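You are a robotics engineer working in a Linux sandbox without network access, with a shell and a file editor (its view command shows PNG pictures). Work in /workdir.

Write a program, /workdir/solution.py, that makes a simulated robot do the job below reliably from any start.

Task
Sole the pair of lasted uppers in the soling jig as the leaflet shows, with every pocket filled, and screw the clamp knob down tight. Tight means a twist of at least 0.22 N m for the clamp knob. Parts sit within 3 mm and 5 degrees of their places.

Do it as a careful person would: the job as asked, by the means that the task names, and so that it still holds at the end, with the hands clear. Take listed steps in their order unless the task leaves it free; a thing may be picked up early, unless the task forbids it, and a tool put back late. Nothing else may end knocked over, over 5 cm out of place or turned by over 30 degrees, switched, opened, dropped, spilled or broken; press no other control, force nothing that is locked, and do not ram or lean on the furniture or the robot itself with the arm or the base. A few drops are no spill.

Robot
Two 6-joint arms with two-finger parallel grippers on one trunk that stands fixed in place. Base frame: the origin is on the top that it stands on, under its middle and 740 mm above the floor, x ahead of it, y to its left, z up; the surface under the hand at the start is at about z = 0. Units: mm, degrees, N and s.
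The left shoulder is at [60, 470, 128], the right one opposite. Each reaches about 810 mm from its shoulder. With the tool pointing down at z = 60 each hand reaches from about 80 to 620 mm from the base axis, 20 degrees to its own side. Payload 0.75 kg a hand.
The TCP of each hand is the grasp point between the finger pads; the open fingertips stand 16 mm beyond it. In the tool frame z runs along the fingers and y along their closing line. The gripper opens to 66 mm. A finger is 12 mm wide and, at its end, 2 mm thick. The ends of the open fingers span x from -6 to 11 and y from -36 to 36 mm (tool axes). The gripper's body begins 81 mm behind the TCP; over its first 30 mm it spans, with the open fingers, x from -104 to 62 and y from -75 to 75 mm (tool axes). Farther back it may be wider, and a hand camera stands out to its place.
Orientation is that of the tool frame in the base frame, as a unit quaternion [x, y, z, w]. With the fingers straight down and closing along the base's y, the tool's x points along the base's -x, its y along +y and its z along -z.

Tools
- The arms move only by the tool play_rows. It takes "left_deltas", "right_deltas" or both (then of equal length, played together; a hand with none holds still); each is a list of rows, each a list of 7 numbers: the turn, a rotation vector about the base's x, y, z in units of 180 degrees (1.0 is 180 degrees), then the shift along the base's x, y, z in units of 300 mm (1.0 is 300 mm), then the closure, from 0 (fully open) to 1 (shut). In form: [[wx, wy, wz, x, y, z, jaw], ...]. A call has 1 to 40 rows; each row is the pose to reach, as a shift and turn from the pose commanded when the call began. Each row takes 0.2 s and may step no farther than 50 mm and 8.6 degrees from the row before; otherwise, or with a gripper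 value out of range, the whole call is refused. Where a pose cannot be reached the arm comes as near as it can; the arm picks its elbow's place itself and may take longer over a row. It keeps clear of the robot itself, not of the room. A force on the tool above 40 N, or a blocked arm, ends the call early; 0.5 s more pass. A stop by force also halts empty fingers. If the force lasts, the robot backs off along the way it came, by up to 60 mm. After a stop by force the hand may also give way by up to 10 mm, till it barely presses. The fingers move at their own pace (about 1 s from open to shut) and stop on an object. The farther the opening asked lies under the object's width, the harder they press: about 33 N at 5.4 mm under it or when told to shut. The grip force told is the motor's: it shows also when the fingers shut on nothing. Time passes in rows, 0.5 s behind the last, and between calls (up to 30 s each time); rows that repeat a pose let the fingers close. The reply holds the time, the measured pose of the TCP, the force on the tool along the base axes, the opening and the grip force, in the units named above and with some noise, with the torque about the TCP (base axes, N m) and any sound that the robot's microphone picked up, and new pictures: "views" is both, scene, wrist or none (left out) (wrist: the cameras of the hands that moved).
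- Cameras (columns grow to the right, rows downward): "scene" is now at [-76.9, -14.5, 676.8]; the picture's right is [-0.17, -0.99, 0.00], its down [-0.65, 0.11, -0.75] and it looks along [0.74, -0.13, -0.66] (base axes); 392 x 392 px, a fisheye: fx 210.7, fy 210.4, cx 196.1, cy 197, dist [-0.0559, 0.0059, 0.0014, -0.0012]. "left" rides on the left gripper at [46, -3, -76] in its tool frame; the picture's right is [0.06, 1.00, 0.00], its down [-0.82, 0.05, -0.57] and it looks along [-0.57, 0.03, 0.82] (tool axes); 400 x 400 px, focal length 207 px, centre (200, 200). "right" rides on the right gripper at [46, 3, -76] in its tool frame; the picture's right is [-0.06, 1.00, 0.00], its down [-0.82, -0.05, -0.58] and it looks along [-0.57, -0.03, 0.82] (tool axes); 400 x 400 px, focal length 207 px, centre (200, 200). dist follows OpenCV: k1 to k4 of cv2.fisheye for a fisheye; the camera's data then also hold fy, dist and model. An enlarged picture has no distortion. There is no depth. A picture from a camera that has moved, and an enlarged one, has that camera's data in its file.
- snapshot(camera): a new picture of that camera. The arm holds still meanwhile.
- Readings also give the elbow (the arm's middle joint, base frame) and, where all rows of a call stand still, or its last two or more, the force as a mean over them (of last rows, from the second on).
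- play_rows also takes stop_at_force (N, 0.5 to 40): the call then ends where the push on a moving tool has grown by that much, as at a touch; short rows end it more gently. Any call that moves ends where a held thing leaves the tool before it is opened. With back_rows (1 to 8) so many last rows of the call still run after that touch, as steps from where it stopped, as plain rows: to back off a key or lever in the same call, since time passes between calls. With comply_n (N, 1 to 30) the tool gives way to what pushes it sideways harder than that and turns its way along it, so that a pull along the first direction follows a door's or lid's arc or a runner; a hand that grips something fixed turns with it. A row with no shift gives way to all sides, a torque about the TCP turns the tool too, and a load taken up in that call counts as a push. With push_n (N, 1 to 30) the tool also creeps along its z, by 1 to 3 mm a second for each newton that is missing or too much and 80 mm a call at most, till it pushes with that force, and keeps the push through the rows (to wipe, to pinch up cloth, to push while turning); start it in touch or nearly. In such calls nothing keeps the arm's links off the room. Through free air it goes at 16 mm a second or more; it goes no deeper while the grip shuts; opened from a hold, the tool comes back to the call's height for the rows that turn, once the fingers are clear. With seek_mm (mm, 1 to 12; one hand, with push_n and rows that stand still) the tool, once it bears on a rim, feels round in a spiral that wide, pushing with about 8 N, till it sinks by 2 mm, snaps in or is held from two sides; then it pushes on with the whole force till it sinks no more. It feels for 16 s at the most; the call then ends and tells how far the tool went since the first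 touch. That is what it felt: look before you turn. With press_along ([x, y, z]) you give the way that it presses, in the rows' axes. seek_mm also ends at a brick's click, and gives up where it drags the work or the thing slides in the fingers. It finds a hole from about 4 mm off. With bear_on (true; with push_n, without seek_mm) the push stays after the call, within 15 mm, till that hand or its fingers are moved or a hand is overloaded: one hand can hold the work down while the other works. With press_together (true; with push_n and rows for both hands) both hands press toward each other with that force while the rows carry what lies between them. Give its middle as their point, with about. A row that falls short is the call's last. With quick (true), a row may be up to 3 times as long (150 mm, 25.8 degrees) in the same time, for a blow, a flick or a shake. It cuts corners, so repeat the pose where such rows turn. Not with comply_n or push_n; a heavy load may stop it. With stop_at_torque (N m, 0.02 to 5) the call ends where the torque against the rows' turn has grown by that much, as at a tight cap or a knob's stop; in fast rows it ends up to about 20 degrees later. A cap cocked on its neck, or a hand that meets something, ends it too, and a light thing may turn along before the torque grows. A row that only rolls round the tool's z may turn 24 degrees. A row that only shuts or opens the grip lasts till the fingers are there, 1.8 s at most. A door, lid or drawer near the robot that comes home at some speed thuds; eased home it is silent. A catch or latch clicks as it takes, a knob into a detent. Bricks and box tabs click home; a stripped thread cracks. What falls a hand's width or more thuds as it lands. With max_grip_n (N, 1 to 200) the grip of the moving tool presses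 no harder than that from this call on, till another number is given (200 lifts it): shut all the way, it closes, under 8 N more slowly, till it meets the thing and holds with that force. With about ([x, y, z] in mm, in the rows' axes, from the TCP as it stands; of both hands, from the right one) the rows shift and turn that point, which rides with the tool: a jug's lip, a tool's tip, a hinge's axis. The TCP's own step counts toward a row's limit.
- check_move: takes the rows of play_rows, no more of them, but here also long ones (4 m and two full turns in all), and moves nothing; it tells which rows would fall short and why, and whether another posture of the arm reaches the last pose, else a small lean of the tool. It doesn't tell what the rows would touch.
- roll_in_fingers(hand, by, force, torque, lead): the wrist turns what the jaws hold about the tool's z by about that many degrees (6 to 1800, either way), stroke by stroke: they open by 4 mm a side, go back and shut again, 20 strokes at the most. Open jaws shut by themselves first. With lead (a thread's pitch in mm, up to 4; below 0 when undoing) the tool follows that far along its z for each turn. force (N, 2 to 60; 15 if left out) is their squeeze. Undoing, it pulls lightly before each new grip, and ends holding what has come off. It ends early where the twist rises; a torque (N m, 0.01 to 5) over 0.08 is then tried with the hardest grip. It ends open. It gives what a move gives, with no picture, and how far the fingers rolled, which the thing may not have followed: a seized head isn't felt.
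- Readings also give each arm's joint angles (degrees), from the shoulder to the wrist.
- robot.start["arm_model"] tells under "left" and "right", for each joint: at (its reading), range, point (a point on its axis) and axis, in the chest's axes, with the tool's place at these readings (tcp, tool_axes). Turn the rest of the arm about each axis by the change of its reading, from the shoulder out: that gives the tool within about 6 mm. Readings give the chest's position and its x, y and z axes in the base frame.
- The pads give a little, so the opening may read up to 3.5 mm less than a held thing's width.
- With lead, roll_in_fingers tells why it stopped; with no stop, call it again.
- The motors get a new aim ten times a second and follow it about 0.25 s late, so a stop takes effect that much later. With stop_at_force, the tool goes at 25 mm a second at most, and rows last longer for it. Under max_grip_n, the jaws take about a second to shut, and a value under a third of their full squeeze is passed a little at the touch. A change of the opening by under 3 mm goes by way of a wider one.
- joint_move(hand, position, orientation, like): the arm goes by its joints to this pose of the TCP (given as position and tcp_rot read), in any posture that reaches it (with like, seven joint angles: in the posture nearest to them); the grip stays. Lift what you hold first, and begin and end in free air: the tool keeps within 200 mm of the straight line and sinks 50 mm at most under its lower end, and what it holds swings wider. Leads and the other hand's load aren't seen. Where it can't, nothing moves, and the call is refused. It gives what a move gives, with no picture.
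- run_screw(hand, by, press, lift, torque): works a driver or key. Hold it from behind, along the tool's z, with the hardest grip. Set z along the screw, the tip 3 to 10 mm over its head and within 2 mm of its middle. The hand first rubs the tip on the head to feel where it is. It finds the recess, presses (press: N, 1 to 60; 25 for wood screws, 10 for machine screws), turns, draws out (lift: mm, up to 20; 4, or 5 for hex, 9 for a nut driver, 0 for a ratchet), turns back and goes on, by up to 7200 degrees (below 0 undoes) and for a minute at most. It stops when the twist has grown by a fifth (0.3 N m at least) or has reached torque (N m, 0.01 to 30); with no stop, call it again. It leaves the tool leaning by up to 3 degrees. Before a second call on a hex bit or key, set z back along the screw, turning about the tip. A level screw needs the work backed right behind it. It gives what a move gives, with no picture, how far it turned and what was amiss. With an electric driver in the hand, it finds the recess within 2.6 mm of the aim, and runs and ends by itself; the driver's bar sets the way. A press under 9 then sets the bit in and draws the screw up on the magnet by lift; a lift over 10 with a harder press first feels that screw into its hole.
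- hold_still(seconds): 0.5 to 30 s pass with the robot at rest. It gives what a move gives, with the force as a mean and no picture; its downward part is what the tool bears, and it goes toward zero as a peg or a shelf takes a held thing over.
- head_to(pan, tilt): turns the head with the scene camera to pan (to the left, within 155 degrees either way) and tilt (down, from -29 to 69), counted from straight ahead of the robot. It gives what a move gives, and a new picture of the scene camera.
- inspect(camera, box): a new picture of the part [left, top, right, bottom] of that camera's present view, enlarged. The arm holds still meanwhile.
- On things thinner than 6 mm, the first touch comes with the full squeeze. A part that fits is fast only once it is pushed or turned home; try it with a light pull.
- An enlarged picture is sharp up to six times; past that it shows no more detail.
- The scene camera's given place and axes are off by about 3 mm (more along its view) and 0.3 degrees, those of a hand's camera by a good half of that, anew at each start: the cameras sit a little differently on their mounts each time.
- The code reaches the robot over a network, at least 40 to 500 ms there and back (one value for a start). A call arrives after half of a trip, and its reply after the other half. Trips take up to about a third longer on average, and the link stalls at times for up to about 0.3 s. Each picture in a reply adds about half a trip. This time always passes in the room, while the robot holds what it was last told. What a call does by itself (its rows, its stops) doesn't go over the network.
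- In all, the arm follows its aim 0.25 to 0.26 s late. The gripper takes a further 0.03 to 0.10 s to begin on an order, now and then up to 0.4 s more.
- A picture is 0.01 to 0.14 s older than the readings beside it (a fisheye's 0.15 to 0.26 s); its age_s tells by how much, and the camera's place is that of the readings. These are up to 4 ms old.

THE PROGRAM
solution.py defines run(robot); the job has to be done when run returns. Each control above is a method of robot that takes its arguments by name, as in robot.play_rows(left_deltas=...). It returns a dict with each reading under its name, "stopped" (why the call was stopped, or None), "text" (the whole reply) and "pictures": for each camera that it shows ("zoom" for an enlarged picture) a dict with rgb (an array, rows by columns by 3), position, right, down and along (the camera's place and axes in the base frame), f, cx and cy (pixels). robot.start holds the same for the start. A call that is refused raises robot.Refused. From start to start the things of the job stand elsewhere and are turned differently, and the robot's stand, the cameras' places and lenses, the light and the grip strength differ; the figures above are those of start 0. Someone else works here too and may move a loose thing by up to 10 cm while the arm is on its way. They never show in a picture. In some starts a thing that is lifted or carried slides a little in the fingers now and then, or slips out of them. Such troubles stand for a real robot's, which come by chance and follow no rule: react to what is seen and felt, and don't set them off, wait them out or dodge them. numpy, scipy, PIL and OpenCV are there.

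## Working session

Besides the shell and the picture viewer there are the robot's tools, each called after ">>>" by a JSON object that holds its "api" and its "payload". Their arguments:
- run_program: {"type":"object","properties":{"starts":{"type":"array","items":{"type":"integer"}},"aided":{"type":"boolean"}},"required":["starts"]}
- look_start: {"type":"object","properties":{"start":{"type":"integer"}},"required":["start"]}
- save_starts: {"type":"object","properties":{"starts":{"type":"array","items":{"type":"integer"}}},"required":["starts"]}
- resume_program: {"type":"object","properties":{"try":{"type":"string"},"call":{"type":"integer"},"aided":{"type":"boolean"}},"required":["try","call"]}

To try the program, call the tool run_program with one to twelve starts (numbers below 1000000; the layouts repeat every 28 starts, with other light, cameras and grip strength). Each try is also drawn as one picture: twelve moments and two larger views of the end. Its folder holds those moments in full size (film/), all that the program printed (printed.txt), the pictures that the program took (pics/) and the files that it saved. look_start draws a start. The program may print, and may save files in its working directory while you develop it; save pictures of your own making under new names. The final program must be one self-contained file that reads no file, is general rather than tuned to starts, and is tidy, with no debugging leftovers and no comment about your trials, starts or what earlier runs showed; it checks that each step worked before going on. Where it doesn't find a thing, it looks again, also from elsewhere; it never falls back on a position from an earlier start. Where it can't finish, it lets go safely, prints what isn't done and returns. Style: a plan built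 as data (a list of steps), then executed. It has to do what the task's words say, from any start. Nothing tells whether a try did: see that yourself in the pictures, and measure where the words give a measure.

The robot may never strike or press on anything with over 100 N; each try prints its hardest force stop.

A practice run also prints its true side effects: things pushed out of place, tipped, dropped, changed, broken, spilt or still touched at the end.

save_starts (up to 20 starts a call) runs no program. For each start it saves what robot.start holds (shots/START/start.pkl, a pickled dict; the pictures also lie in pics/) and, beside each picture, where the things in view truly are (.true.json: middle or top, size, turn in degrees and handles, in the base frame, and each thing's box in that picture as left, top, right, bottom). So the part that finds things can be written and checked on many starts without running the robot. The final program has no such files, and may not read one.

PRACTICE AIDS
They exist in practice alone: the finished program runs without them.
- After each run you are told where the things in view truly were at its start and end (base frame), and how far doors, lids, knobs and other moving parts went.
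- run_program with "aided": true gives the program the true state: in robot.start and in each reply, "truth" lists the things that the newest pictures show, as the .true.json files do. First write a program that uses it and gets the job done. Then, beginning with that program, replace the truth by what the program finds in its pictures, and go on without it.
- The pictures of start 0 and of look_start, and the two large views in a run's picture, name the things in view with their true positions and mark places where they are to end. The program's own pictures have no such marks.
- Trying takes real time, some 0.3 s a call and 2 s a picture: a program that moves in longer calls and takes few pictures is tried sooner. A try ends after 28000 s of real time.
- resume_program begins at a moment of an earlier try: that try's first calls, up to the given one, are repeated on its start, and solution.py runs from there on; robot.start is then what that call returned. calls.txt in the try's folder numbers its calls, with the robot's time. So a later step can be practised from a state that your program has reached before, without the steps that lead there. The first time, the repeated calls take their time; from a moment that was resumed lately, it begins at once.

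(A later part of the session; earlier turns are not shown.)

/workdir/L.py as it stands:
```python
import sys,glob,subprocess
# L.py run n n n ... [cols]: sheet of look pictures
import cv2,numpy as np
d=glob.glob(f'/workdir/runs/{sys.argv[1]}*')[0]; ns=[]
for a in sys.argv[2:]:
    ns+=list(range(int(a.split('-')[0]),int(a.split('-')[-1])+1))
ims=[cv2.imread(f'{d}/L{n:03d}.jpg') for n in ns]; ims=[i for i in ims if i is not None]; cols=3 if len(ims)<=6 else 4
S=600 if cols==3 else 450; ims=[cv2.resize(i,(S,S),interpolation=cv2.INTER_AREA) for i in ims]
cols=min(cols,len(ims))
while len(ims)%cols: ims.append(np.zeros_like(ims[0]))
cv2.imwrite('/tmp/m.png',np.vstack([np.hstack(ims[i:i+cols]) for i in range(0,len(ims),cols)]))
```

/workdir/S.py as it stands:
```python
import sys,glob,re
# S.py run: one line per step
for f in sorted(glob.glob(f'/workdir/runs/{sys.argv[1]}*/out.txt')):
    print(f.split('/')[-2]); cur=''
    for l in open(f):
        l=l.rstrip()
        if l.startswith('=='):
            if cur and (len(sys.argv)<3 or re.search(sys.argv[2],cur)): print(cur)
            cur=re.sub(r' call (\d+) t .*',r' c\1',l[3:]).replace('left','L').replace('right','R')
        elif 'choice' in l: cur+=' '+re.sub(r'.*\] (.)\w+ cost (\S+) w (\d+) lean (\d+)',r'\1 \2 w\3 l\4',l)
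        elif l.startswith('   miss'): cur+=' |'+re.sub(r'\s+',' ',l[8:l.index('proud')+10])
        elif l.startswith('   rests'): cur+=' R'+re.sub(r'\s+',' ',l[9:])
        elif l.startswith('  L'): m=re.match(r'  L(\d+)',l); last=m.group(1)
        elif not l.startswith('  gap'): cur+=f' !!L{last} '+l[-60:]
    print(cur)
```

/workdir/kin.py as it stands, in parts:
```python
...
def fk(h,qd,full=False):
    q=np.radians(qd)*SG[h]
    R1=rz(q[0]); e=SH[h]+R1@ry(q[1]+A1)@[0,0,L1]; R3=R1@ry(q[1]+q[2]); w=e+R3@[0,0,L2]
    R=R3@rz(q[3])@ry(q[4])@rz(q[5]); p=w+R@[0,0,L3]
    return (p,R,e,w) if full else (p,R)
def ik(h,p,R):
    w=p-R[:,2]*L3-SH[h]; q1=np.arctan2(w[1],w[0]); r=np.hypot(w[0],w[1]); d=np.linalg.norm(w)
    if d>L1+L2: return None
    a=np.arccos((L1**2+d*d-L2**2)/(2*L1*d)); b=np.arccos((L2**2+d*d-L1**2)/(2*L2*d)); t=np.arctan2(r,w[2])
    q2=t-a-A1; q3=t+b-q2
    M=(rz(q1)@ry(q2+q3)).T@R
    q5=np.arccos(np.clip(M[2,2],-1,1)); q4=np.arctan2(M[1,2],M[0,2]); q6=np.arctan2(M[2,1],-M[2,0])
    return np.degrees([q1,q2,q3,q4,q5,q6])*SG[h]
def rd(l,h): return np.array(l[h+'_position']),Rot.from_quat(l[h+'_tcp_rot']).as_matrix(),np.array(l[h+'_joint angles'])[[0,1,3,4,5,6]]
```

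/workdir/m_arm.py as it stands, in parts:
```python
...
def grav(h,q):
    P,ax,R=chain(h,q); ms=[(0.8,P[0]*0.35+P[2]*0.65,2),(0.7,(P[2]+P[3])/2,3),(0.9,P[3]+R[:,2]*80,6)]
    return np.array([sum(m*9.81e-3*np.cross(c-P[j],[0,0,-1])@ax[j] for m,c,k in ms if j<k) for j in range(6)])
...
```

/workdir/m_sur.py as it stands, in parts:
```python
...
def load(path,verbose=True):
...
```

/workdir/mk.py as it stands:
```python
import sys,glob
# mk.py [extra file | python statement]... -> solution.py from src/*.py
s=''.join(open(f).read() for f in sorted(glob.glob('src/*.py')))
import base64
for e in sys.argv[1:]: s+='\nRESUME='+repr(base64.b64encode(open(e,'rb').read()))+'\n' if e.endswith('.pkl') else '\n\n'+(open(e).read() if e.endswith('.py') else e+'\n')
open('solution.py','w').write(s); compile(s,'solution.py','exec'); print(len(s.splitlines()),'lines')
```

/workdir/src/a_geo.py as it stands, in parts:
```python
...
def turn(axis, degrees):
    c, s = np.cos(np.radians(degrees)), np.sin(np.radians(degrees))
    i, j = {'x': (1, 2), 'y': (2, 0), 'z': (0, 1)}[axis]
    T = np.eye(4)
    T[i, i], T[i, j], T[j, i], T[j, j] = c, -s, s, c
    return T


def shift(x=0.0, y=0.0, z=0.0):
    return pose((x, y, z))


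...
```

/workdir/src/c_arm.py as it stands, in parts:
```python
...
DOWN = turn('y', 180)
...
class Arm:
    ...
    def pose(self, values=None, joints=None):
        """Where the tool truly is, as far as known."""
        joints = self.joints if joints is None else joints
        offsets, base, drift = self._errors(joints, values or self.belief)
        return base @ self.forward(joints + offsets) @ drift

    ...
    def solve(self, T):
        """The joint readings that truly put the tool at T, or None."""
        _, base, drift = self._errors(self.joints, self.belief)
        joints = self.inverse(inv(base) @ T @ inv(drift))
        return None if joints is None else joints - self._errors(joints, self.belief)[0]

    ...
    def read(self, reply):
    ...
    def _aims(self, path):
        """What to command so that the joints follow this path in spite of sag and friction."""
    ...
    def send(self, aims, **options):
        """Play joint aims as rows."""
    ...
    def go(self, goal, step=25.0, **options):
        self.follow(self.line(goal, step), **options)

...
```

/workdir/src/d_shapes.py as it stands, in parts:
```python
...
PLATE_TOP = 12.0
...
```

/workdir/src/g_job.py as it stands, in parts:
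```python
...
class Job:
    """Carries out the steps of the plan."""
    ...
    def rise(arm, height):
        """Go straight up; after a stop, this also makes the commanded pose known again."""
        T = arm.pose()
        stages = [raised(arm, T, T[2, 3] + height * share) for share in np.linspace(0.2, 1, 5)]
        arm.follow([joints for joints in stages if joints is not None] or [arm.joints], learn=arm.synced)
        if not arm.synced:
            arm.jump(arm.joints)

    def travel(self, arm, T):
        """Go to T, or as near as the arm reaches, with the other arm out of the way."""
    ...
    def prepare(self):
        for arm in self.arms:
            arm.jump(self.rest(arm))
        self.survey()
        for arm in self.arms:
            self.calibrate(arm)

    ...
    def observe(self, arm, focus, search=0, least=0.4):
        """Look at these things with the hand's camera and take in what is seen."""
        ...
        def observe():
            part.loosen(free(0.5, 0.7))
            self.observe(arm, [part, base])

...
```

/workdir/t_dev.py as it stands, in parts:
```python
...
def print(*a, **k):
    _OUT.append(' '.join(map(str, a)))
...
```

```bash
cd /workdir; for s in 2 7 8 9 12; do echo "--- $s"; sed -n '/== tightening/,$p' runs/021_start$s/out.txt | grep -v -E '^  (L|gap)' | sed 's/; the commanded.*//' | awk '/tw /{printf "%s/%s/%s ",$2,$4,$5; next}{print}' | cut -c1-600; done
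```

```text
--- 2
== tightening call 431 t 1002
  wrench right 0.0
   stroke 300 0.03 [ 0.7  0.4 30.1] 143.9
   stroke 599 0.03 [ 0.6  0.2 25.4] 143.3
   stroke 899 0.0 [ 0.7 -0.4 25.7] 143.3
   stroke 1198 0.03 [ 1.2 -0.7 23.6] 143.2
   stroke 1498 0.04 [ 1.3 -1.4 20.8] 142.4
   stroke 1798 0.06 [ 1.2  0.8 19. ] 141.6
   stroke 2097 0.11 [ 1.4 -0.2 20.6] 140.5
  STOP play_rows stopped in row 22 (right hand): the torque grew by the amount asked
   stop at 2216.087777642588 -0.17849316438479462
120.7/1.2/0.10 123.7/1.2/0.22 126.7/1.2/0.17 129.5/1.4/0.20 132.4/1.5/0.16 135.5/1.4/0.19 138.7/1.2/0.24 141.4/1.5/0.18 144.4/1.5/0.08 147.4/1.5/0.16 150.4/1.5/0.17 153.5/1.4/0.20 156.7/1.2/0.18 159.7/1.2/0.15 162.7/1.2/0.20 165.5/1.4/0.18 168.7/1.2/0.15 171.6/1.3/0.23 174.6/1.3/0.20 177.6/1.3/0.18 180.6/1.3/0.15 183.6/1.3/0.21 186.6/1.3/0.15 189.7/1.2/0.17 192.7/1.2/0.21 195.5/1.4/0.26 198.4/1.5/0.21 201.8/1.1/0.25 204.8/1.1/0.24 207.6/1.3/0.24 210.7/1.2/0.22 213.7/1.2/0.18 216.9/1.0/0.21 219.5/1.4/0.20 222.9/1.0/0.18 225.4/1.5/0.24 228.5/1.4/0.26 231.9/1.0/0.30 234.6/1.3/0.16 237.8/1.1/0.25 
   stroke 2695 0.07 [ 1.2 -1.2 19.9] 138.8
   stroke 2994 0.08 [ 1.   0.7 20.2] 137.8
  STOP play_rows stopped in row 15 (right hand): the torque grew by the amount asked
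   stop at 3078.0875075405243 -0.18627217062924745
85.5/1.4/0.23 88.4/1.5/0.21 91.3/1.6/0.23 94.2/1.7/0.31 97.1/1.8/0.29 100.1/1.8/0.28 102.9/2.0/0.33 105.9/2.0/0.31 109.0/1.9/0.36 111.8/2.1/0.37 114.8/2.1/0.39 117.5/2.4/0.41 120.5/2.4/0.50    stroke 3115 0.5 [-0.   2.1 20.9] 136.9
   tight 137.1
END calls 606 t 1498.6 real 2090
--- 7
== tightening call 490 t 1062
  wrench left 0.0
   stroke 299 0.09 [-2.4  0.4 21.7] 144.2
   stroke 599 0.02 [-1.3 -0.5 22.5] 143.3
   stroke 898 0.06 [-2.6 -0.2 22.3] 142.4
   stroke 1198 0.06 [-2.1 -0.3 22.8] 141.4
   stroke 1497 0.08 [-0.8 -0.8 22.7] 140.3
   stroke 1797 0.1 [-0.6 -1.1 22.3] 139.2
   stroke 2096 0.07 [-0.2 -1.4 19.1] 138.2
  STOP play_rows stopped in row 28 (left hand): the torque grew by the amount asked
   stop at 2255.341217334202 -0.21888957823826313
160.8/1.6/0.21 164.0/1.4/0.27 166.5/1.9/0.29 169.6/1.8/0.32 172.4/2.0/0.34 175.6/1.8/0.31 178.6/1.8/0.33 181.3/2.1/0.41 184.5/1.9/0.40 187.7/1.7/0.34 190.5/1.9/0.43    stroke 2286 0.43 [ 0.1  0.9 22.9] 137.4
   tight 137.6
END calls 574 t 1375.3 real 1818
--- 8
== tightening call 464 t 1061
  wrench right 0.0
   stroke 300 0.09 [ 1.3 -0.1 22.8] 144.4
   stroke 599 0.05 [ 1.6  0.5 24.5] 143.9
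   stroke 898 0.04 [ 1.6 -0.8 21.4] 142.9
   stroke 1198 0.06 [ 1.9 -0.8 19.7] 141.8
   stroke 1497 0.05 [ 1.5 -0.3 23.4] 140.8
   stroke 1797 0.01 [ 1.5 -1.6 21.7] 139.9
   stroke 2096 0.07 [ 1.7 -0.5 22.1] 138.7
  STOP play_rows stopped in row 19 (right hand): the torque grew by the amount asked
   stop at 2203.774854491333 -0.14621850293910915
108.9/1.7/0.23 111.7/1.9/0.23 115.0/1.6/0.26 117.9/1.7/0.30 120.8/1.8/0.34 123.6/2.0/0.32 126.5/2.1/0.36 129.3/2.3/0.42    stroke 2225 0.42 [ 0.8  1.2 22.6] 137.9
   tight 136.6
END calls 550 t 1381.4 real 1873
--- 9
== tightening call 433 t 1162
  wrench right 0.0
   stroke 300 0.06 [-1.1  0.4 21.3] 144.1
   stroke 599 0.05 [-1.   0.6 22.5] 143.8
   stroke 899 0.06 [-1.4  0.5 22.3] 142.9
   stroke 1199 0.05 [-1.4  0.1 21.1] 142.1
   stroke 1498 0.04 [-1.6  0.7 22.5] 141.1
   stroke 1797 0.07 [-1.5 -0.2 20.7] 140.1
   stroke 2097 0.06 [-1.7 -0.4 20.4] 139.1
  STOP play_rows stopped in row 19 (right hand): the torque grew by the amount asked
   stop at 2202.9987812881 -0.15290742277058186
108.0/1.2/0.21 110.8/1.4/0.22 113.6/1.6/0.22 116.5/1.7/0.24 119.2/2.0/0.27 122.2/2.0/0.30 125.2/2.0/0.32 128.1/2.1/0.33 131.1/2.1/0.31 134.2/2.0/0.38 137.1/2.1/0.41 139.8/2.4/0.43    stroke 2237 0.43 [-1.  -0.7 19.4] 138.1
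   tight 136.3
END calls 518 t 1500.3 real 1958
--- 12
== tightening call 399 t 882
  wrench right 0.0
   stroke 299 0.04 [ 1.8 -1.5 20.6] 144.3
   stroke 599 0.03 [ 1.1 -1.5 21.9] 143.7
   stroke 898 0.03 [ 1.3 -1.4 22.6] 142.8
   stroke 1197 0.05 [ 1.4 -1.5 18. ] 141.9
   stroke 1497 0.05 [ 1.4 -1.8 24.2] 140.9
   stroke 1796 0.03 [ 1.8 -1.3 21.4] 139.7
   stroke 2096 0.02 [ 1.5 -1.  22.2] 138.7
  STOP play_rows stopped in row 16 (right hand): the torque grew by the amount asked
   stop at 2184.761419225283 -0.1504654991078693
90.9/1.1/0.21 93.8/1.2/0.23 96.8/1.2/0.19 99.4/1.6/0.23 102.5/1.5/0.25 105.6/1.4/0.28 108.3/1.7/0.34 111.3/1.7/0.31 114.3/1.7/0.33 117.0/2.0/0.39 119.9/2.1/0.45    stroke 2216 0.45 [ 0.8 -0.8 20.8] 137.5
   tight 136.7
END calls 484 t 1195.7 real 1546
```

```bash
cd /workdir && sed -i "s/elif not l.startswith('  gap'):/elif not l.startswith(('  gap','   tw','   stroke','  STOP','   stop')):/" S.py; python S.py 021_start2 'cap|bar|knob|upper' | cut -c1-330;  python S.py 021 '\|.*\|.*\||!!' | grep -v -E "cannot be reached|in sight|^tight" | cut -c1-400
```

```text
021_start2
L upper c292 l 2.6 w18 l0 |[-2.4 0.1 4.4 -0.1 0.9 0.5] proud 5.6  |[-2.3 0.5 4.4 0.4 0.9 0.5] proud 5.6  |[ 2.4 0. 3.6 -0.8 -1.5 -0.2] proud 5.7  |[-2.9 0.6 4.3 -0.1 1.3 0.8] proud 6.0  R[-2.6 -0.1 4.1 -0.4 1.5 0.2]
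R upper c324 r 2.4 w18 l0 |[ 0.9 0.9 -0.3 0.2 -0.3 0.1] proud 0.1  R[ 0.9 0.5 0.6 0. -0.6 0.4]
L cap c342 l 3.5 w28 l0 |[-0.4 0.3 5.3 1.1 -0.5 -0. ] proud 5.6  |[ 4.3 0.6 9.5 0.9 0.7 -0.1] proud 10.0 |[ 0. 1. 5.6 1. -0.9 -0.3] proud 6.1  |[ 1.7 0.6 5.7 0.9 -0.8 -0.2] proud 6.2  R[ 0.7 -0.4 5.9 0. -1.1 0. ]
R cap c374 r 4.0 w28 l6 |[ 0.3 0.4 0. 0.4 -0.4 -0.3] proud 0.2  R[-0.1 0.2 0.6 -0.1 0.5 -0.8]
press bar c393 r 3.1 w28 l6 |[-1.8 0.1 6.3 1.3 1.5 0.1] proud 8.7  R[-0.3 0.2 4.8 -0.9 3.1 0.1]
clamp knob c410 r 2.9 w36 l6 |[ 0.4 0. 1.9 0. -0.7 0. ] proud 2.1  R[-0.3 0.1 1.3 0.4 -0.5 0.1]
tightening c431 !!L222   wrench right 0.0 !!L258    tight 137.1 !!L258 END calls 606 t 1498.6 real 2090
021_start1
021_start10
L outsole c30 l 2.7 w56 l6 !!L12 ng left the tool; the commanded pose is now the measured one
L outsole c49 l 2.7 w56 l6 |[ 0.4 -0.7 1.9 -0.6 -2.3 -0. ] proud 5.3  |[ 0.2 -0.7 1.8 -0.2 -2.2 -0.2] proud 4.9  |[ 2. -1.1 2.5 -1. -2.6 0.1] proud 6.4  |[-1.3 0.2 1.7 -0.5 -0.6 0.6] proud 2.7  R[-0.5 0.7 0.1 0.2 -1.1 0.1]
R outsole c77 r 2.7 w56 l6 !!L26  after the stop); the commanded pose is now the measured one
R outsole c93 r 2.7 w56 l6 !!L28  after the stop); the commanded pose is now the measured one
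R outsole c110 r 2.7 w56 l6 !!L30  after the stop); the commanded pose is now the measured one
R outsole c125 r 2.7 w56 l6 !!L32  after the stop); the commanded pose is now the measured one
R outsole c140 r 2.7 w56 l6 !!L34  after the stop); the commanded pose is now the measured one
R outsole c157 r 2.7 w56 l6 !!L36  after the stop); the commanded pose is now the measured one !!L36 pper, left cap, right cap, press bar, clamp knob, tightening !!L36 END calls 167 t 325.7 real 460
021_start12
021_start2
L upper c292 l 2.6 w18 l0 |[-2.4 0.1 4.4 -0.1 0.9 0.5] proud 5.6  |[-2.3 0.5 4.4 0.4 0.9 0.5] proud 5.6  |[ 2.4 0. 3.6 -0.8 -1.5 -0.2] proud 5.7  |[-2.9 0.6 4.3 -0.1 1.3 0.8] proud 6.0  R[-2.6 -0.1 4.1 -0.4 1.5 0.2]
L cap c342 l 3.5 w28 l0 |[-0.4 0.3 5.3 1.1 -0.5 -0. ] proud 5.6  |[ 4.3 0.6 9.5 0.9 0.7 -0.1] proud 10.0 |[ 0. 1. 5.6 1. -0.9 -0.3] proud 6.1  |[ 1.7 0.6 5.7 0.9 -0.8 -0.2] proud 6.2  R[ 0.7 -0.4 5.9 0. -1.1 0. ]
021_start3
021_start4
L outer pad c196 l 4.2 w18 l0 !!L88 ng left the tool; the commanded pose is now the measured one
021_start6
L upper c304 r 4.9 w18 l20 !!L162 left upper: the lasted left upper is not where it should be
021_start7
L midsole c69 l 2.6 w56 l6 |[-0.5 -0.2 0.9 -0.4 -1.5 0.3] proud 3.1  |[ 0.2 0.2 1.2 -0.4 -1.7 -0.2] proud 3.5  |[ 3.6 -1. 2. -0.8 -2.2 0.1] proud 5.2  |[-0.6 -0.2 -0.6 -0.4 -0.3 0.3] proud -0.0 R[-0.2 -0. -0.2 -0. -0.2 0.3]
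L heel light c152 r 12.4 w26 l28 |[-0.4 -0.7 9.3 -0.4 0.4 -0.1] proud 3.3  |[-0.6 -0.9 9.5 -0.4 0.3 0.3] proud 3.5  |[-0.5 -0.5 10.2 -0.2 -0. 0.1] proud 4.2  |[ 0.2 -0.2 10.9 -0.2 0.6 -0.1] proud 4.9  R[ 0.1 0.3 6. -0.4 0.5 0.3]
R heel light c193 l 14.3 w18 l6 |[-0.6 1.1 9.7 -0.7 0.4 0.7] proud 3.8  |[-1.3 -0.7 9.8 -0.6 0.4 0.4] proud 3.9  |[-1.1 1.2 9.8 -0.1 0.6 -0.3] proud 3.8  |[ 0.2 -0.2 10.2 -0.3 0.5 0.4] proud 4.3  R[ 0.1 -0. 1.9 0.6 0.3 0.2]
L inner pad c264 l 3.7 w18 l6 !!L124 mething outside); the commanded pose is now the measured one
021_start8
L arch shank c103 l 3.2 w34 l6 !!L44 left arch shank: the arch shank is not where it should be
L arch shank c117 l 3.1 w34 l6 |[-0.6 -0.4 9.6 -0.3 -0.3 -0.1] proud 3.6  |[ 0.3 -0.5 10.9 -2.6 -0.5 -0.1] proud 5.2  |[ 0.6 -0.6 10.6 -2.1 0. -0.1] proud 4.8  |[-0.7 -0.5 10.8 -2.5 -0.4 0.1] proud 5.1  R[ 0.2 -0.1 2.1 0.6 0.5 0.1]
L heel light c166 l 3.6 w18 l12 |[-0.2 -0.9 9.9 -1.8 -0.3 0.4] proud 4.2  |[-0.5 -1.3 9.9 -0.6 -0.3 0.3] proud 4.0  |[-0.5 -1.4 10.8 -1.3 -0. -0.1] proud 5.0  |[-0.9 -1.6 11.7 -1.4 -0. 0.8] proud 5.9  R[-0. -0.1 1. 0. -0.1 0.1]
L upper c326 l 2.5 w18 l0 |[ 2.3 0.1 6.6 -1.2 -1.3 -0.4] proud 8.6  |[ 1.2 0.4 4.3 -0.5 -2.8 0.4] proud 8.1  |[ 1.8 -0.1 4.7 -0.5 -2.2 0.1] proud 7.7  |[-3.2 -1.3 9. -1.4 -0.6 -0.3] proud 10.3 R[ 0. 0.8 2.8 -8.4 -1.6 -0.7]
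L cap c376 l 3.5 w28 l0 |[ 3. -1.3 8.9 0.9 0.6 0.4] proud 9.3  |[ 1.7 0.9 8.2 1.2 0.5 -0.1] proud 8.6  |[ 0.7 2. 8.1 1.1 0.1 -0.2] proud 8.4  |[1.6 1.9 7.8 1.2 0.1 0.3] proud 8.1  R[ 0.6 -0.5 1.3 -4.4 2.9 -1.4]
021_start9
L arch shank c100 l 3.8 w34 l6 |[ 4.3 -4.9 11.5 -0. -0.8 0.1] proud 5.7  |[ 0.4 -0.6 10.5 -2.1 0.3 -0.1] proud 4.7  |[ 0.4 -0.7 10.6 -2.2 -0.4 -0.2] proud 4.9  |[-0.8 -0.9 11.2 -2.4 -0.5 0.2] proud 5.5  R[-0.3 -0.3 2.8 1. -0.5 0.3]
L heel light c148 l 3.5 w18 l12 |[ 0.8 -1.5 8.6 -3.9 -0.3 0.4] proud 3.4  |[ 0.3 -1.3 8.9 -1.3 0. -0.3] proud 3.1  |[ 0.8 -1.1 8.8 -0.6 -0.2 -0.1] proud 2.9  R[-0.2 -0.2 1.1 0.7 -0.5 0.6]
clamp knob c405 r 2.8 w36 l6 |[-1.2 1.5 7.5 -0.1 -1.2 0.7] proud 7.8  |[-0.8 -4. 10.8 -0.3 -1.4 0. ] proud 11.2 |[ 1.6 -0.4 0.6 -0.2 -1.4 -0.5] proud 1.1  R[-0. -0.2 1.3 0.2 0.6 0.1]
```

```bash
cd /workdir && python S.py 021_start2 '^L' | cut -c1-230; grep -n -A1 -E "== (right heel pad|left upper)" runs/021_start2/out.txt | head; grep -B2 "rests" runs/021_start2/out.txt | grep -E "^  L" | awk '{print $1,$2,$3,$4}' | tr '\n' ';'
```

```text
021_start2
L outsole c30 l 3.0 w56 l0 |[ 0.7 0.1 0.8 0.2 -0.9 0. ] proud 2.0  R[-0.1 0.1 -0.1 1.5 -1.3 0.2]
L midsole c65 l 3.2 w56 l0 |[ 0.1 -0.7 -0.8 -0.3 -0.4 -0.2] proud -0.2 R[-0.3 0.1 -0.5 -0.9 -0.3 0. ]
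L arch shank c101 l 2.8 w34 l0 |[ 0.2 -0.2 4.3 -0. 0. 0.3] proud -1.8 R[ 0.1 -0.6 3. 1.7 0.1 -0. ]
L heel light c138 l 3.6 w18 l12 |[ 0.5 -0. 8. -0.9 -0. 0.3] proud 2.1  R[-0.4 -0.2 1.8 0.6 -0.4 -0.3]
L heel pad c176 l 4.3 w18 l6 |[ 0.9 0.6 5.1 0.1 -1.1 -0.1] proud -0.8 R[ 0. -0. 0.7 0. -0.1 0.1]
L outer pad c194 l 5.2 w18 l0 |[ 0.7 -0.4 3.3 -0.1 -0.4 0.3] proud -2.7 R[-0.1 -0.4 1.5 0.9 -0.9 0. ]
L inner pad c213 l 4.1 w18 l6 |[-1.5 -1.2 9.1 -0.8 0.7 -0.2] proud 3.2  |[-0.7 0. 7.7 -0.2 0.3 -0.6] proud 1.7  R[ 0.2 -0.3 2.6 0.5 -0.1 0.1]
L upper c292 l 2.6 w18 l0 |[-2.4 0.1 4.4 -0.1 0.9 0.5] proud 5.6  |[-2.3 0.5 4.4 0.4 0.9 0.5] proud 5.6  |[ 2.4 0. 3.6 -0.8 -1.5 -0.2] proud 5.7  |[-2.9 0.6 4.3 -0.1 1.3 0.8] proud 6.0  R[-2.6 -0.1 4.1 -0.4 1.5 0.2]
L cap c342 l 3.5 w28 l0 |[-0.4 0.3 5.3 1.1 -0.5 -0. ] proud 5.6  |[ 4.3 0.6 9.5 0.9 0.7 -0.1] proud 10.0 |[ 0. 1. 5.6 1. -0.9 -0.3] proud 6.1  |[ 1.7 0.6 5.7 0.9 -0.8 -0.2] proud 6.2  R[ 0.7 -0.4 5.9 0. -1.1 0. ]
tightening c431 !!L222   wrench right 0.0 !!L258    tight 137.1 !!L258 END calls 606 t 1498.6 real 2090
170:== right heel pad call 234 t 470
171-  choice cushion pad 10 [ 245. -311.] right cost 4.7 w 18 lean 12 
--
220:== left upper call 292 t 596
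221-  choice lasted left upper 14 [532. 420.] left cost 2.6 w 18 lean 0 
L16 t outsole 0:0.82/399;L22 t outsole 1:0.89/392;L28 t midsole 2:0.91/435;L34 t midsole 3:0.91/444;L40 rch shank 5:0.92/70;L47 rch shank 4:0.71/67;L48 rch shank 4:0.71/67;L56 eel light 7:0.78/48;L66 eel light 6:0.78/39;L76 shion pad 9:0.73/24;L86 shion pad 8:0.73/31;L102 hion pad 13:0.78/38;L114 hion pad 10:0.85/23;L125 hion pad 12:0.71/29;L126 hion pad 12:0.71/29;L134 hion pad 11:0.73/26;L166 ft upper 14:0.79/166;L176 ht upper 15:0.81/167;L188 ress cap 16:0.90/87;L194 ress cap 17:0.89/77;L207 ress bar 18:0.61/261;L208 ress bar 18:0.61/261;L221 amp knob 19:0.62/54;L222 amp knob 19:0.62/54;
```

```bash
cd /workdir && python L.py 021_start2 102 114 134 142 145 166
```

```text
(no output)
```

View /tmp/m.png

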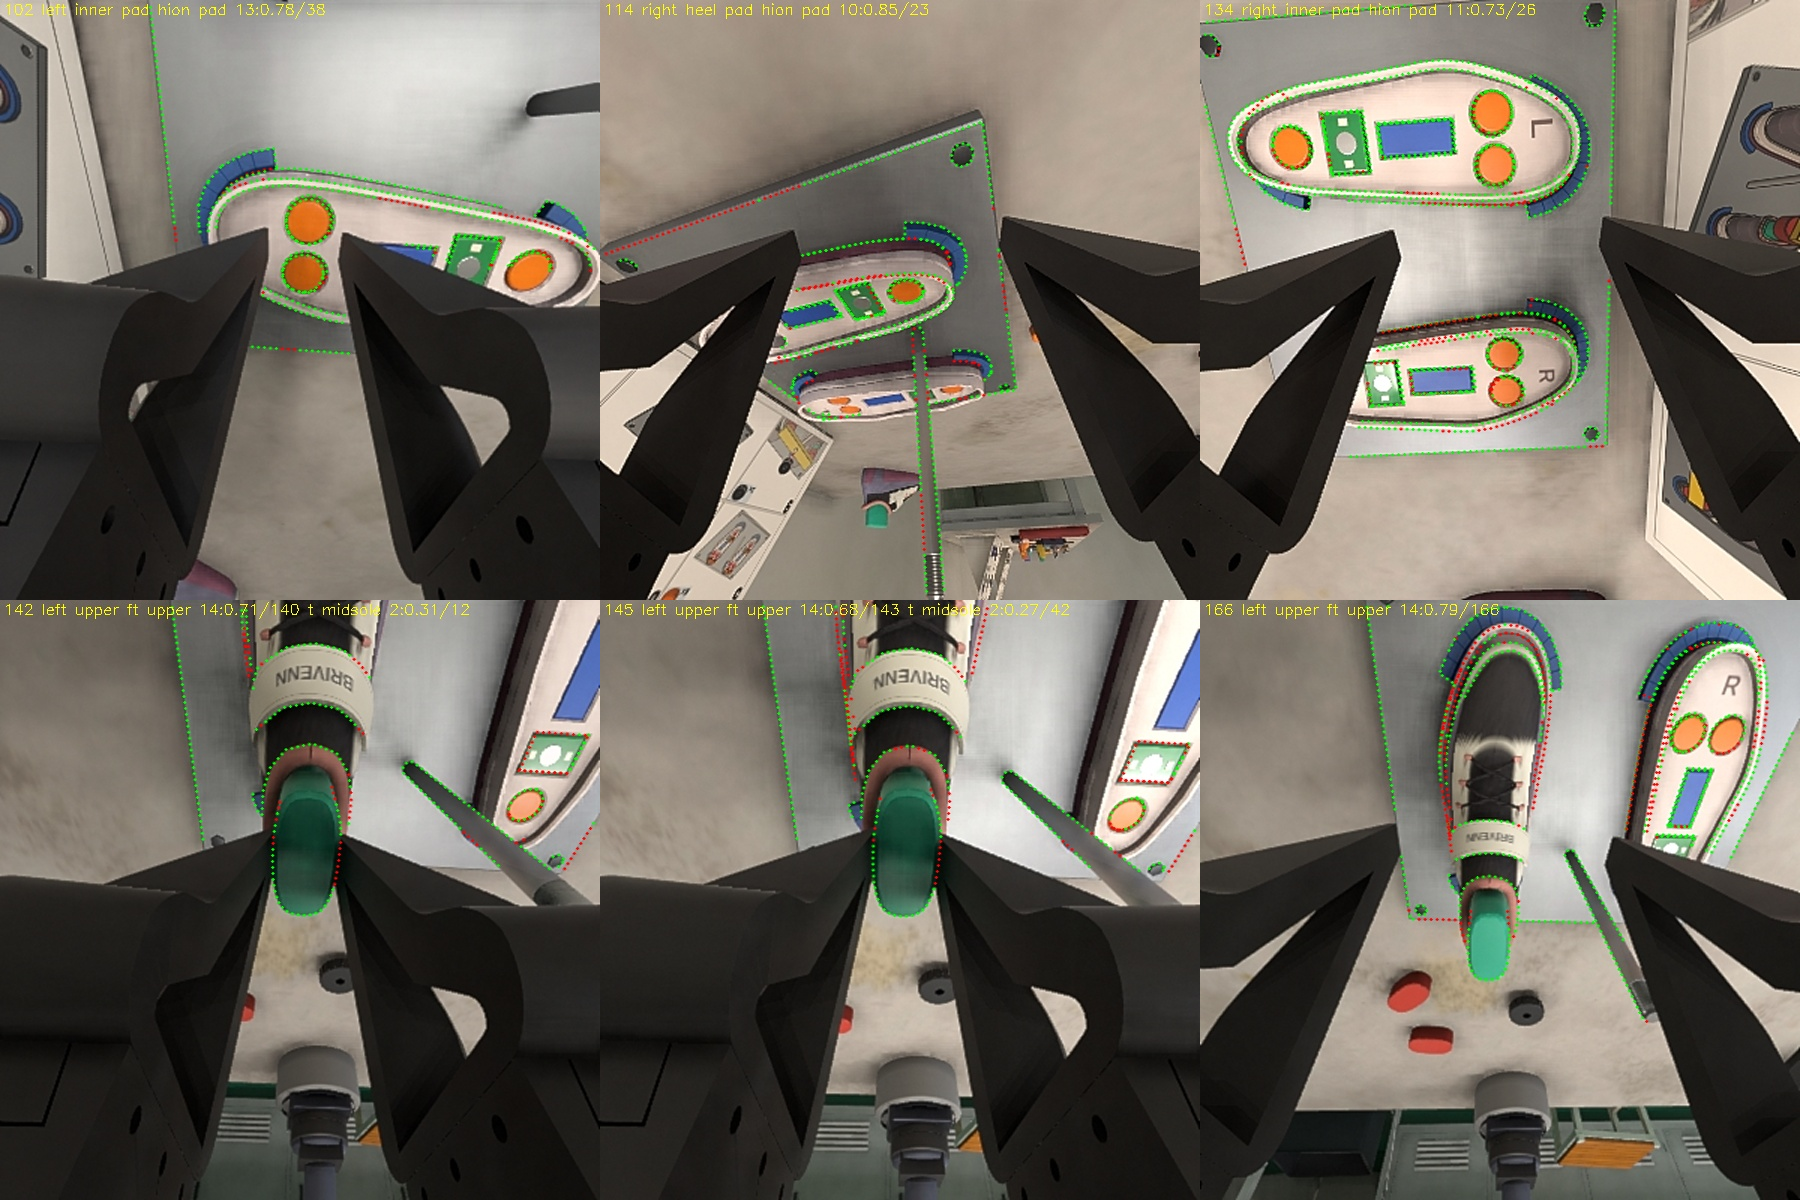

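```bash
cd /workdir && cat m_fric.py t_fric.py t_prec.py t_fine.py; ls runs | head -30; ls runs/*/ -d | while read d; do ls $d | grep pkl | grep -v state_ | tr '\n' ' '; echo $d; done | head -24
```

```text
exec(open('m_arm.py').read().split('blocks=')[0])
for s in(0,5,12):
    L=pickle.load(open(f'runs/007_start{s}/log.pkl','rb'))
    for h in('left','right'):
        rows=[];qp=None
        for l in L:
            if h+'_position' not in l: continue
            p,R,q=kin.rd(l,h); qc=kin.ik(h,*l['cmd'][h])
            if qp is not None and qc is not None and np.abs(q-qp).max()>1 and np.abs(q-qc).max()<6: rows.append((q-qc,q-qp,grav(h,q),l['tag']=='jm'))
            qp=q
        E,D,G,JM=map(np.array,zip(*rows)); txt=''
        for j in range(6):
            for jm in(0,1):
              m=(np.abs(D[:,j])>1.0)&(JM==jm); sg=np.sign(D[m,j]); g=G[m,j]
              A=np.c_[np.ones(m.sum()),-sg] if j in(0,5) else np.c_[g,-sg,-sg*np.abs(g)]
              c=np.linalg.lstsq(A,E[m,j],rcond=None)[0]
              if jm==0: txt+=f' j{j+1}{c}±{np.std(A@c-E[m,j]):.2f}'
              else: txt+=f'/{np.std(A@c-E[m,j]):.2f}'
        print(s,h,txt)
print(G.min(0),G.max(0))
def run(robot):
    import pickle
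    b=Belief(); log=[]
    a=Arm(robot,'right',b); a.jump(a.joints)
    a.jump(a.solve(shift(400,-130,200)@DOWN))
    a.follow(a.line(shift(400,-130,150)@DOWN))
    def rec(tag): log.append((tag,a.aim.copy(),a.joints.copy(),a.force.copy(),a.reply['clock']))
    rec('s')
    for k in range(2): a.read(robot.hold_still(seconds=3)); rec('hold')
    st=np.array([.06,.25,.15,.12,.12,.08])
    for sg,n in((1,16),(-1,18),(1,18)):
        for k in range(n):
            a.send([a.aim+sg*st*(1 if k<n-5 else 0.3)]); rec('step')
        for k in range(2): a.read(robot.hold_still(seconds=2)); rec('hold')
    for rows in(1,3,8):
      for sg in(-1,1):
        a.send([a.aim+sg*st*14*(k+1)/rows for k in range(rows)]); rec('ramp%d'%rows)
        a.read(robot.hold_still(seconds=1)); rec('hold')
        for k in range(2): a.send([a.aim+sg*st]); rec('step')
    pickle.dump(log,open('log.pkl','wb'))
def run(robot):
    import pickle
    b=Belief(); rng=np.random.default_rng(0); log=[]
    for side,sg in(('left',1),('right',-1)):
        a=Arm(robot,side,b); a.jump(a.joints)
        def go(T,tag,step=25,hold=0):
            q=a.solve(T); p=a.line(T,step); q0=a.joints; a.follow(p+[p[-1]]*hold); e=a.tool()[:3,3]-T[:3,3]
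            log.append((side,tag,q0,q,a.joints,a.aim,e,a.bias.copy()))
        for k in range(6):
            P=np.array([420,sg*130,230.]); hold=k%2
            go(pose(P)@DOWN,'far')
            P=P+[*rng.uniform(-30,10,1),*rng.uniform(-10,10,1),-50]; go(pose(P)@DOWN,'near%d'%hold,hold=hold)
            P=P+[*rng.uniform(-3,3,2),-15]; go(pose(P)@DOWN,'down%d'%hold,5,hold)
            for i in range(4): go(pose(P)@DOWN,'fix%d%d'%(i,hold),hold=hold)
            P=P+[0,0,-3]; go(pose(P)@DOWN,'down3_%d'%hold,2,hold)
            P=P+[0,0,-8]; go(pose(P)@DOWN,'down8_%d'%hold,2,hold)
            P=P+[0,0,10]; go(pose(P)@DOWN,'up10',3)
        a.jump(a.solve(shift(200,sg*470,300)@DOWN))
    pickle.dump(log,open('log.pkl','wb'))
def run(robot):
    import pickle
    np.set_printoptions(precision=2,suppress=True,linewidth=200)
    b=Belief(); log=[]
    a=Arm(robot,'right',b); a.jump(a.joints)
    a.jump(a.solve(shift(400,-130,260)@DOWN))
    a.follow(a.line(shift(400,-130,220)@DOWN))
    def rec(tag): log.append((tag,a.aim.copy(),a.joints.copy(),a.force.copy(),a.reply['clock']))
    rec('s')
    for k in range(8): a.send([a.aim]); rec('zero')
    for j,st in((4,.2),(0,.1),(2,.15),(1,.3)):
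        for sg,n in((1,7),(-1,10 if j!=1 else 14),(1,3 if j!=1 else 10)):
            for k in range(n):
                a.send([a.aim+sg*st*np.eye(6)[j]]); rec('j%d'%(j+1))
    for k in range(4): a.send([a.aim]*3); rec('zero3')
    pickle.dump(log,open('log.pkl','wb'))
002_start1
003_start0
004_start0
005_start0
006_start0
007_start0
007_start12
007_start5
008_start0
008_start5
009_start0
009_start5
010_start12
010_start5
011_start0
011_start5
012_start0
012_start10
012_start11
012_start13
012_start14
012_start17
012_start3
012_start5
013_start0
014_start0
014_start17
014_start5
015_start0
016_start0
runs/002_start1/
runs/003_start0/
log.pkl runs/004_start0/
log.pkl runs/005_start0/
log.pkl runs/006_start0/
log.pkl runs/007_start0/
log.pkl runs/007_start12/
log.pkl runs/007_start5/
log.pkl runs/008_start0/
log.pkl runs/008_start5/
log.pkl runs/009_start0/
log.pkl runs/009_start5/
log.pkl runs/010_start12/
log.pkl runs/010_start5/
log.pkl runs/011_start0/
log.pkl runs/011_start5/
log.pkl runs/012_start0/
log.pkl runs/012_start10/
log.pkl runs/012_start11/
log.pkl runs/012_start13/
log.pkl runs/012_start14/
log.pkl runs/012_start17/
log.pkl runs/012_start3/
log.pkl runs/012_start5/
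```

```bash
cd /workdir && cat > m_stiff.py <<'E'
exec(open('m_arm.py').read().split('blocks=')[0])
from scipy.spatial.transform import Rotation as Ro
import inspect
print(inspect.getsource(kin)[:1500])
for s in(0,5,12):
    L=pickle.load(open(f'runs/007_start{s}/log.pkl','rb'))
    for h in('left','right'):
        rows=[]
        for l in L:
            if h+'_position' not in l: continue
            p,R,q=kin.rd(l,h); qc=kin.ik(h,*l['cmd'][h])
            if qc is None or np.abs(q-qc).max()>6: continue
            p0,R0=kin.fk(h,q)[:2]; J=[]
            for e in np.eye(6):
                p1,R1=kin.fk(h,q+.01*e)[:2]; J.append(np.r_[(p1-p0)/1000,Ro.from_matrix(R1@R0.T).as_rotvec()]/np.radians(.01))
            rows.append((q-qc,np.array(J)@np.r_[l[h+'_wrist_force'],l[h+'_torque']],grav(h,q)))
        E,Tq,G=map(np.array,zip(*rows)); txt=''
        for j in range(6):
            A=np.c_[Tq[:,j],G[:,j],np.ones(len(E))]; c=np.linalg.lstsq(A,E[:,j],rcond=None)[0]
            txt+=f' j{j+1} {c[0]:.2f}deg/Nm g{c[1]:.2f} ±{np.std(A@c-E[:,j]):.2f} tq±{Tq[:,j].std():.2f};'
        print(s,h,len(E),txt)
E
python m_stiff.py
```

```text
import numpy as np
from scipy.spatial.transform import Rotation as Rot
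def rx(a): c,s=np.cos(a),np.sin(a); return np.array([[1,0,0],[0,c,-s],[0,s,c]])
def ry(a): c,s=np.cos(a),np.sin(a); return np.array([[c,0,s],[0,1,0],[-s,0,c]])
def rz(a): c,s=np.cos(a),np.sin(a); return np.array([[c,-s,0],[s,c,0],[0,0,1]])
L1=np.hypot(300,59.55); A1=np.arctan2(59.55,300); L2=300.; L3=199.8
SH={'left':np.array([60,470,128.]),'right':np.array([60,-470,128.])}
SG={'left':np.array([-1,1,1,-1,1,-1.]),'right':np.ones(6)}
def fk(h,qd,full=False):
    q=np.radians(qd)*SG[h]
    R1=rz(q[0]); e=SH[h]+R1@ry(q[1]+A1)@[0,0,L1]; R3=R1@ry(q[1]+q[2]); w=e+R3@[0,0,L2]
    R=R3@rz(q[3])@ry(q[4])@rz(q[5]); p=w+R@[0,0,L3]
    return (p,R,e,w) if full else (p,R)
def ik(h,p,R):
    w=p-R[:,2]*L3-SH[h]; q1=np.arctan2(w[1],w[0]); r=np.hypot(w[0],w[1]); d=np.linalg.norm(w)
    if d>L1+L2: return None
    a=np.arccos((L1**2+d*d-L2**2)/(2*L1*d)); b=np.arccos((L2**2+d*d-L1**2)/(2*L2*d)); t=np.arctan2(r,w[2])
    q2=t-a-A1; q3=t+b-q2
    M=(rz(q1)@ry(q2+q3)).T@R
    q5=np.arccos(np.clip(M[2,2],-1,1)); q4=np.arctan2(M[1,2],M[0,2]); q6=np.arctan2(M[2,1],-M[2,0])
    return np.degrees([q1,q2,q3,q4,q5,q6])*SG[h]
def rd(l,h): return np.array(l[h+'_position']),Rot.from_quat(l[h+'_tcp_rot']).as_matrix(),np.array(l[h+'_joint angles'])[[0,1,3,4,5,6]]

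0 left 89  j1 0.08deg/Nm g0.00 ±0.19 tq±0.59; j2 -0.66deg/Nm g0.20 ±0.45 tq±0.93; j3 0.14deg/Nm g0.23 ±0.24 tq±2.92; j4 0.25deg/Nm g1.09 ±0.17 tq±0.25; j5 0.02deg/Nm g0.97 ±0.23 tq±2.18; j6 2.44deg/Nm g0.00 ±0.20 tq±0.03;
0 right 89  j1 0.07deg/Nm g0.00 ±0.15 tq±0.71; j2 -0.65deg/Nm g0.14 ±0.53 tq±0.87; j3 0.12deg/Nm g-0.07 ±0.24 tq±2.61; j4 0.26deg/Nm g1.00 ±0.22 tq±0.19; j5 0.02deg/Nm g0.37 ±0.25 tq±2.19; j6 5.48deg/Nm g0.00 ±0.23 tq±0.03;
5 left 89  j1 -0.02deg/Nm g0.00 ±0.26 tq±0.58; j2 -0.72deg/Nm g0.14 ±0.46 tq±0.84; j3 0.12deg/Nm g-0.12 ±0.32 tq±2.83; j4 0.19deg/Nm g1.14 ±0.20 tq±0.19; j5 0.03deg/Nm g1.59 ±0.29 tq±2.16; j6 1.89deg/Nm g0.00 ±0.18 tq±0.03;
5 right 89  j1 0.08deg/Nm g0.00 ±0.14 tq±0.65; j2 -0.81deg/Nm g0.14 ±0.57 tq±0.75; j3 0.12deg/Nm g0.17 ±0.34 tq±2.85; j4 0.47deg/Nm g0.70 ±0.19 tq±0.19; j5 0.01deg/Nm g0.75 ±0.25 tq±2.28; j6 3.96deg/Nm g0.00 ±0.22 tq±0.03;
12 left 89  j1 0.03deg/Nm g0.00 ±0.26 tq±0.54; j2 -0.62deg/Nm g0.15 ±0.56 tq±0.86; j3 0.12deg/Nm g-0.26 ±0.22 tq±2.72; j4 0.09deg/Nm g1.88 ±0.20 tq±0.21; j5 0.04deg/Nm g1.49 ±0.26 tq±2.23; j6 1.28deg/Nm g0.00 ±0.23 tq±0.03;
12 right 89  j1 0.09deg/Nm g0.00 ±0.17 tq±0.66; j2 -0.51deg/Nm g0.14 ±0.64 tq±0.95; j3 0.09deg/Nm g0.18 ±0.23 tq±2.82; j4 0.17deg/Nm g1.50 ±0.21 tq±0.17; j5 0.05deg/Nm g0.88 ±0.26 tq±2.41; j6 3.77deg/Nm g0.00 ±0.19 tq±0.03;
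```

```bash
cd /workdir && cat > x_press.py <<'E'
def _run(robot):
    job = Job(robot); job.prepare(); J = job.scene.jig.pose()
    for arm, yaw, p in ((job.arms[0], 0, (0, 100)), (job.arms[1], 90, (20, -100))):
        arm.closure = 1.0
        goal = lambda h: J @ shift(*p, PLATE_TOP + 17.7 + h) @ turn('z', yaw) @ DOWN
        job.travel(arm, goal(30)); job.observe(arm, [job.scene.jig]); arm.go(goal(8), 4); job.observe(arm, [job.scene.jig])
        def rep(tag):
            arm.read(robot.hold_still(seconds=0.5))
            print(f' {arm.side[0]} {tag} p {(arm.pose()[:3, 3] - goal(0)[:3, 3]).round(1)} lag {(arm.aim - arm.joints).round(2)} F {arm.force.round(1)} T {arm.reply[arm.side + "_torque"]}')
        rep('free')
        try:
            for h in (4, 0, -3, -6, -10, -15, -20, -28):
                arm.send(arm._aims([arm.solve(goal(h))])); rep(h)
            job.observe(arm, [job.scene.jig], least=0); rep('seen')
            for h in (-15, -6):
                arm.send(arm._aims([arm.solve(goal(h))])); rep(h)
            for x in (2, 4, 8, 12):
                arm.send(arm._aims([arm.solve(shift(x) @ goal(-6))])); rep(f'x{x}')
        except Trouble as e: print(e)
        job.rise(arm, 50)
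E
python mk.py t_dev.py x_press.py; sed -n '/== right outsole/,/== right outsole call 110/p' runs/021_start10/out.txt | cut -c1-200; sed -n '/== left outsole/,/== left outsole call 49/p' runs/021_start10/out.txt | cut -c1-200; sed -n 77,93p runs/021_start10/calls.txt
```

```text
1757 lines
== right outsole call 77 t 163
  choice right outsole 1 [ 288. -210.] right cost 2.7 w 56 lean 6 
  L25 t outsole 1:0.85/333 sur 2.5 arm [0.7 0.1 1.1] own [-2.2  5.7  0.1  0.  -0.  -0.3]
  L26 t outsole 1:0.83/434 sur 1.1 arm [-0.2  0.2  0.1] own [-0.4  0.7  0.   0.  -0.   0. ]
  STOP play_rows stopped in row 4 (right hand): the force on the tool passed its limit at 48 N (the readings are from after the stop); the commanded pose is now the measured one
right outsole: the move was stopped: stopped in row 4 (right hand): the force on the tool passed its limit at 48 N (the readings are from after the stop); the commanded pose is now the measured one
== right outsole call 93 t 184
  choice right outsole 1 [ 288. -212.] right cost 2.7 w 56 lean 6 
  L27 t outsole 1:0.85/332 sur 1.4 arm [0.2 0.2 0.1] own [-1.9  4.1  0.   0.  -0.  -0.3]
  L28 t outsole 1:0.84/435 sur 1.5 arm [-0.1  0.2  0.4] own [-0.8  0.7  0.1  0.  -0.  -0. ]
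  STOP play_rows stopped in row 4 (right hand): the force on the tool passed its limit at 40 N (the readings are from after the stop); the commanded pose is now the measured one
right outsole: the move was stopped: stopped in row 4 (right hand): the force on the tool passed its limit at 40 N (the readings are from after the stop); the commanded pose is now the measured one
== right outsole call 110 t 212
== right outsole call 125 t 241
  choice right outsole 1 [ 289. -213.] right cost 2.7 w 56 lean 6 
  L31 t outsole 1:0.84/336 sur 1.1 arm [0.1 0.1 0.1] own [-1.4  2.7  0.   0.  -0.  -0.4]
  L32 t outsole 1:0.84/432 sur 1.0 arm [-0.   0.1  0. ] own [-0.5  0.8  0.   0.  -0.   0.1]
  STOP play_rows stopped in row 4 (right hand): the force on the tool passed its limit at 48 N (the readings are from after the stop); the commanded pose is now the measured one
right outsole: the move was stopped: stopped in row 4 (right hand): the force on the tool passed its limit at 48 N (the readings are from after the stop); the commanded pose is now the measured one
== right outsole call 140 t 269
  choice right outsole 1 [ 289. -213.] right cost 2.7 w 56 lean 6 
  L33 t outsole 1:0.84/327 sur 0.9 arm [ 0.   0.1 -0. ] own [-1.1  2.4 -0.   0.  -0.  -0.4]
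  L34 t outsole 1:0.83/434 sur 0.9 arm [0.  0.1 0.1] own [-0.5  0.7  0.   0.  -0.   0. ]
  STOP play_rows stopped in row 4 (right hand): the force on the tool passed its limit at 47 N (the readings are from after the stop); the commanded pose is now the measured one
right outsole: the move was stopped: stopped in row 4 (right hand): the force on the tool passed its limit at 47 N (the readings are from after the stop); the commanded pose is now the measured one
== right outsole call 157 t 298
  choice right outsole 1 [ 289. -213.] right cost 2.7 w 56 lean 6 
  L35 t outsole 1:0.86/337 sur 0.9 arm [0.1 0.1 0. ] own [-1.5  2.4  0.   0.  -0.  -0.4]
  L36 t outsole 1:0.83/436 sur 0.7 arm [-0.   0.1  0.1] own [-0.2  0.5  0.   0.  -0.   0. ]
  STOP play_rows stopped in row 4 (right hand): the force on the tool passed its limit at 52 N (the readings are from after the stop); the commanded pose is now the measured one
right outsole: the move was stopped: stopped in row 4 (right hand): the force on the tool passed its limit at 52 N (the readings are from after the stop); the commanded pose is now the measured one
Not done: right outsole, left midsole, right midsole, left arch shank, right arch shank, left heel light, right heel light, left heel pad, left outer pad, left inner pad, right heel pad, right outer p
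END calls 167 t 325.7 real 460
== left outsole call 30 t 76
  choice left outsole 0 [339. 162.] left cost 2.7 w 56 lean 6 
  L11 t outsole 0:0.81/351 sur 3.4 arm [-2.6 -1.2  0.5] own [-1.6  0.9  0.   0.  -0.   0. ]
  L12 t outsole 0:0.81/430 sur 0.7 arm [ 0.   0.  -0.1] own [ 0.3 -0.1 -0.   0.  -0.  -0.1]
  gap 0.0 -> 56.3 20.3N z 18.0 F [-2.33  2.8   4.33]
  STOP play_rows stopped in row 4 (left hand): the held thing left the tool; the commanded pose is now the measured one
left outsole: the move was stopped: stopped in row 4 (left hand): the held thing left the tool; the commanded pose is now the measured one
  gap 8.0 -> 7.9 0.1N z 41.6 F [ 0.61 -0.72 -0.08]
== left outsole call 49 t 102
77 163.2 s snapshot
78 169.5 s play_rows
79 173.1 s play_rows
80 173.2 s snapshot
81 174.7 s play_rows
82 174.7 s snapshot
83 176.5 s play_rows
84 178.1 s play_rows
85 178.9 s joint_move
86 182.6 s play_rows
87 183.7 s head_to
88 183.9 s inspect
89 184.0 s inspect
90 184.1 s inspect
91 184.3 s inspect
92 184.4 s inspect
93 184.5 s inspect
```

>>> {"api": "run_program", "payload": {"starts": [2]}}

```text
start 2: the program ran to its end; ended at 179 s after 104 calls; force stops 0; side effects: none; picture: runs/022_start2/film.png
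truly, at the start (base frame, mm): left outsole middle [357.0, 174.0, 5.0], turned -10.0 degrees; left midsole middle [524.0, 284.0, 11.0], turned -8.0 degrees; lasted left upper middle [535.0, 419.0, 41.0], turned 123.0 degrees; cushion pad middle [183.0, 222.0, 5.0], turned -51.0 degrees; cushion pad middle [391.0, 409.0, 5.0], turned 59.0 degrees; heel light middle [196.0, 339.0, 5.0], turned -18.0 degrees; arch shank middle [316.0, 310.0, 5.0], turned 154.0 degrees; press cap middle [133.0, 100.0, 9.0], turned 84.0 degrees; right outsole middle [437.0, -202.0, 5.0], turned 7.0 degrees; right midsole middle [620.0, -347.0, 11.0], turned -136.0 degrees; lasted right upper middle [448.0, -307.0, 41.0], turned -173.0 degrees; cushion pad middle [280.0, 24.0, 5.0], turned 161.0 degrees; cushion pad middle [246.0, -314.0, 5.0], turned -111.0 degrees; arch shank middle [311.0, -249.0, 5.0], turned -56.0 degrees; press cap middle [213.0, 115.0, 9.0], turned 135.0 degrees; press bar middle [436.0, -510.0, 6.0], turned -11.0 degrees
truly, at the end (base frame, mm): left outsole middle [357.0, 174.0, 5.0], turned -10.0 degrees; left midsole middle [524.0, 284.0, 11.0], turned -8.0 degrees; lasted left upper middle [535.0, 419.0, 41.0], turned 123.0 degrees; cushion pad middle [340.0, 476.0, 5.0], turned -36.0 degrees; cushion pad middle [391.0, 409.0, 5.0], turned 59.0 degrees; arch shank middle [316.0, 310.0, 5.0], turned 154.0 degrees; press cap middle [133.0, 100.0, 9.0], turned 84.0 degrees; right outsole middle [437.0, -202.0, 5.0], turned 7.0 degrees; right midsole middle [620.0, -347.0, 11.0], turned -136.0 degrees; lasted right upper middle [448.0, -307.0, 41.0], turned -173.0 degrees; press cap middle [213.0, 115.0, 9.0], turned 135.0 degrees; press bar middle [436.0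, -510.0, 6.0], turned -11.0 degrees; clamp knob middle [188.0, -4.0, 9.0], turned -69.0 degrees; soling leaflet middle [642.0, -20.0, 133.0], turned -90.0 degrees
END calls 104 t 179.2 real 184
```

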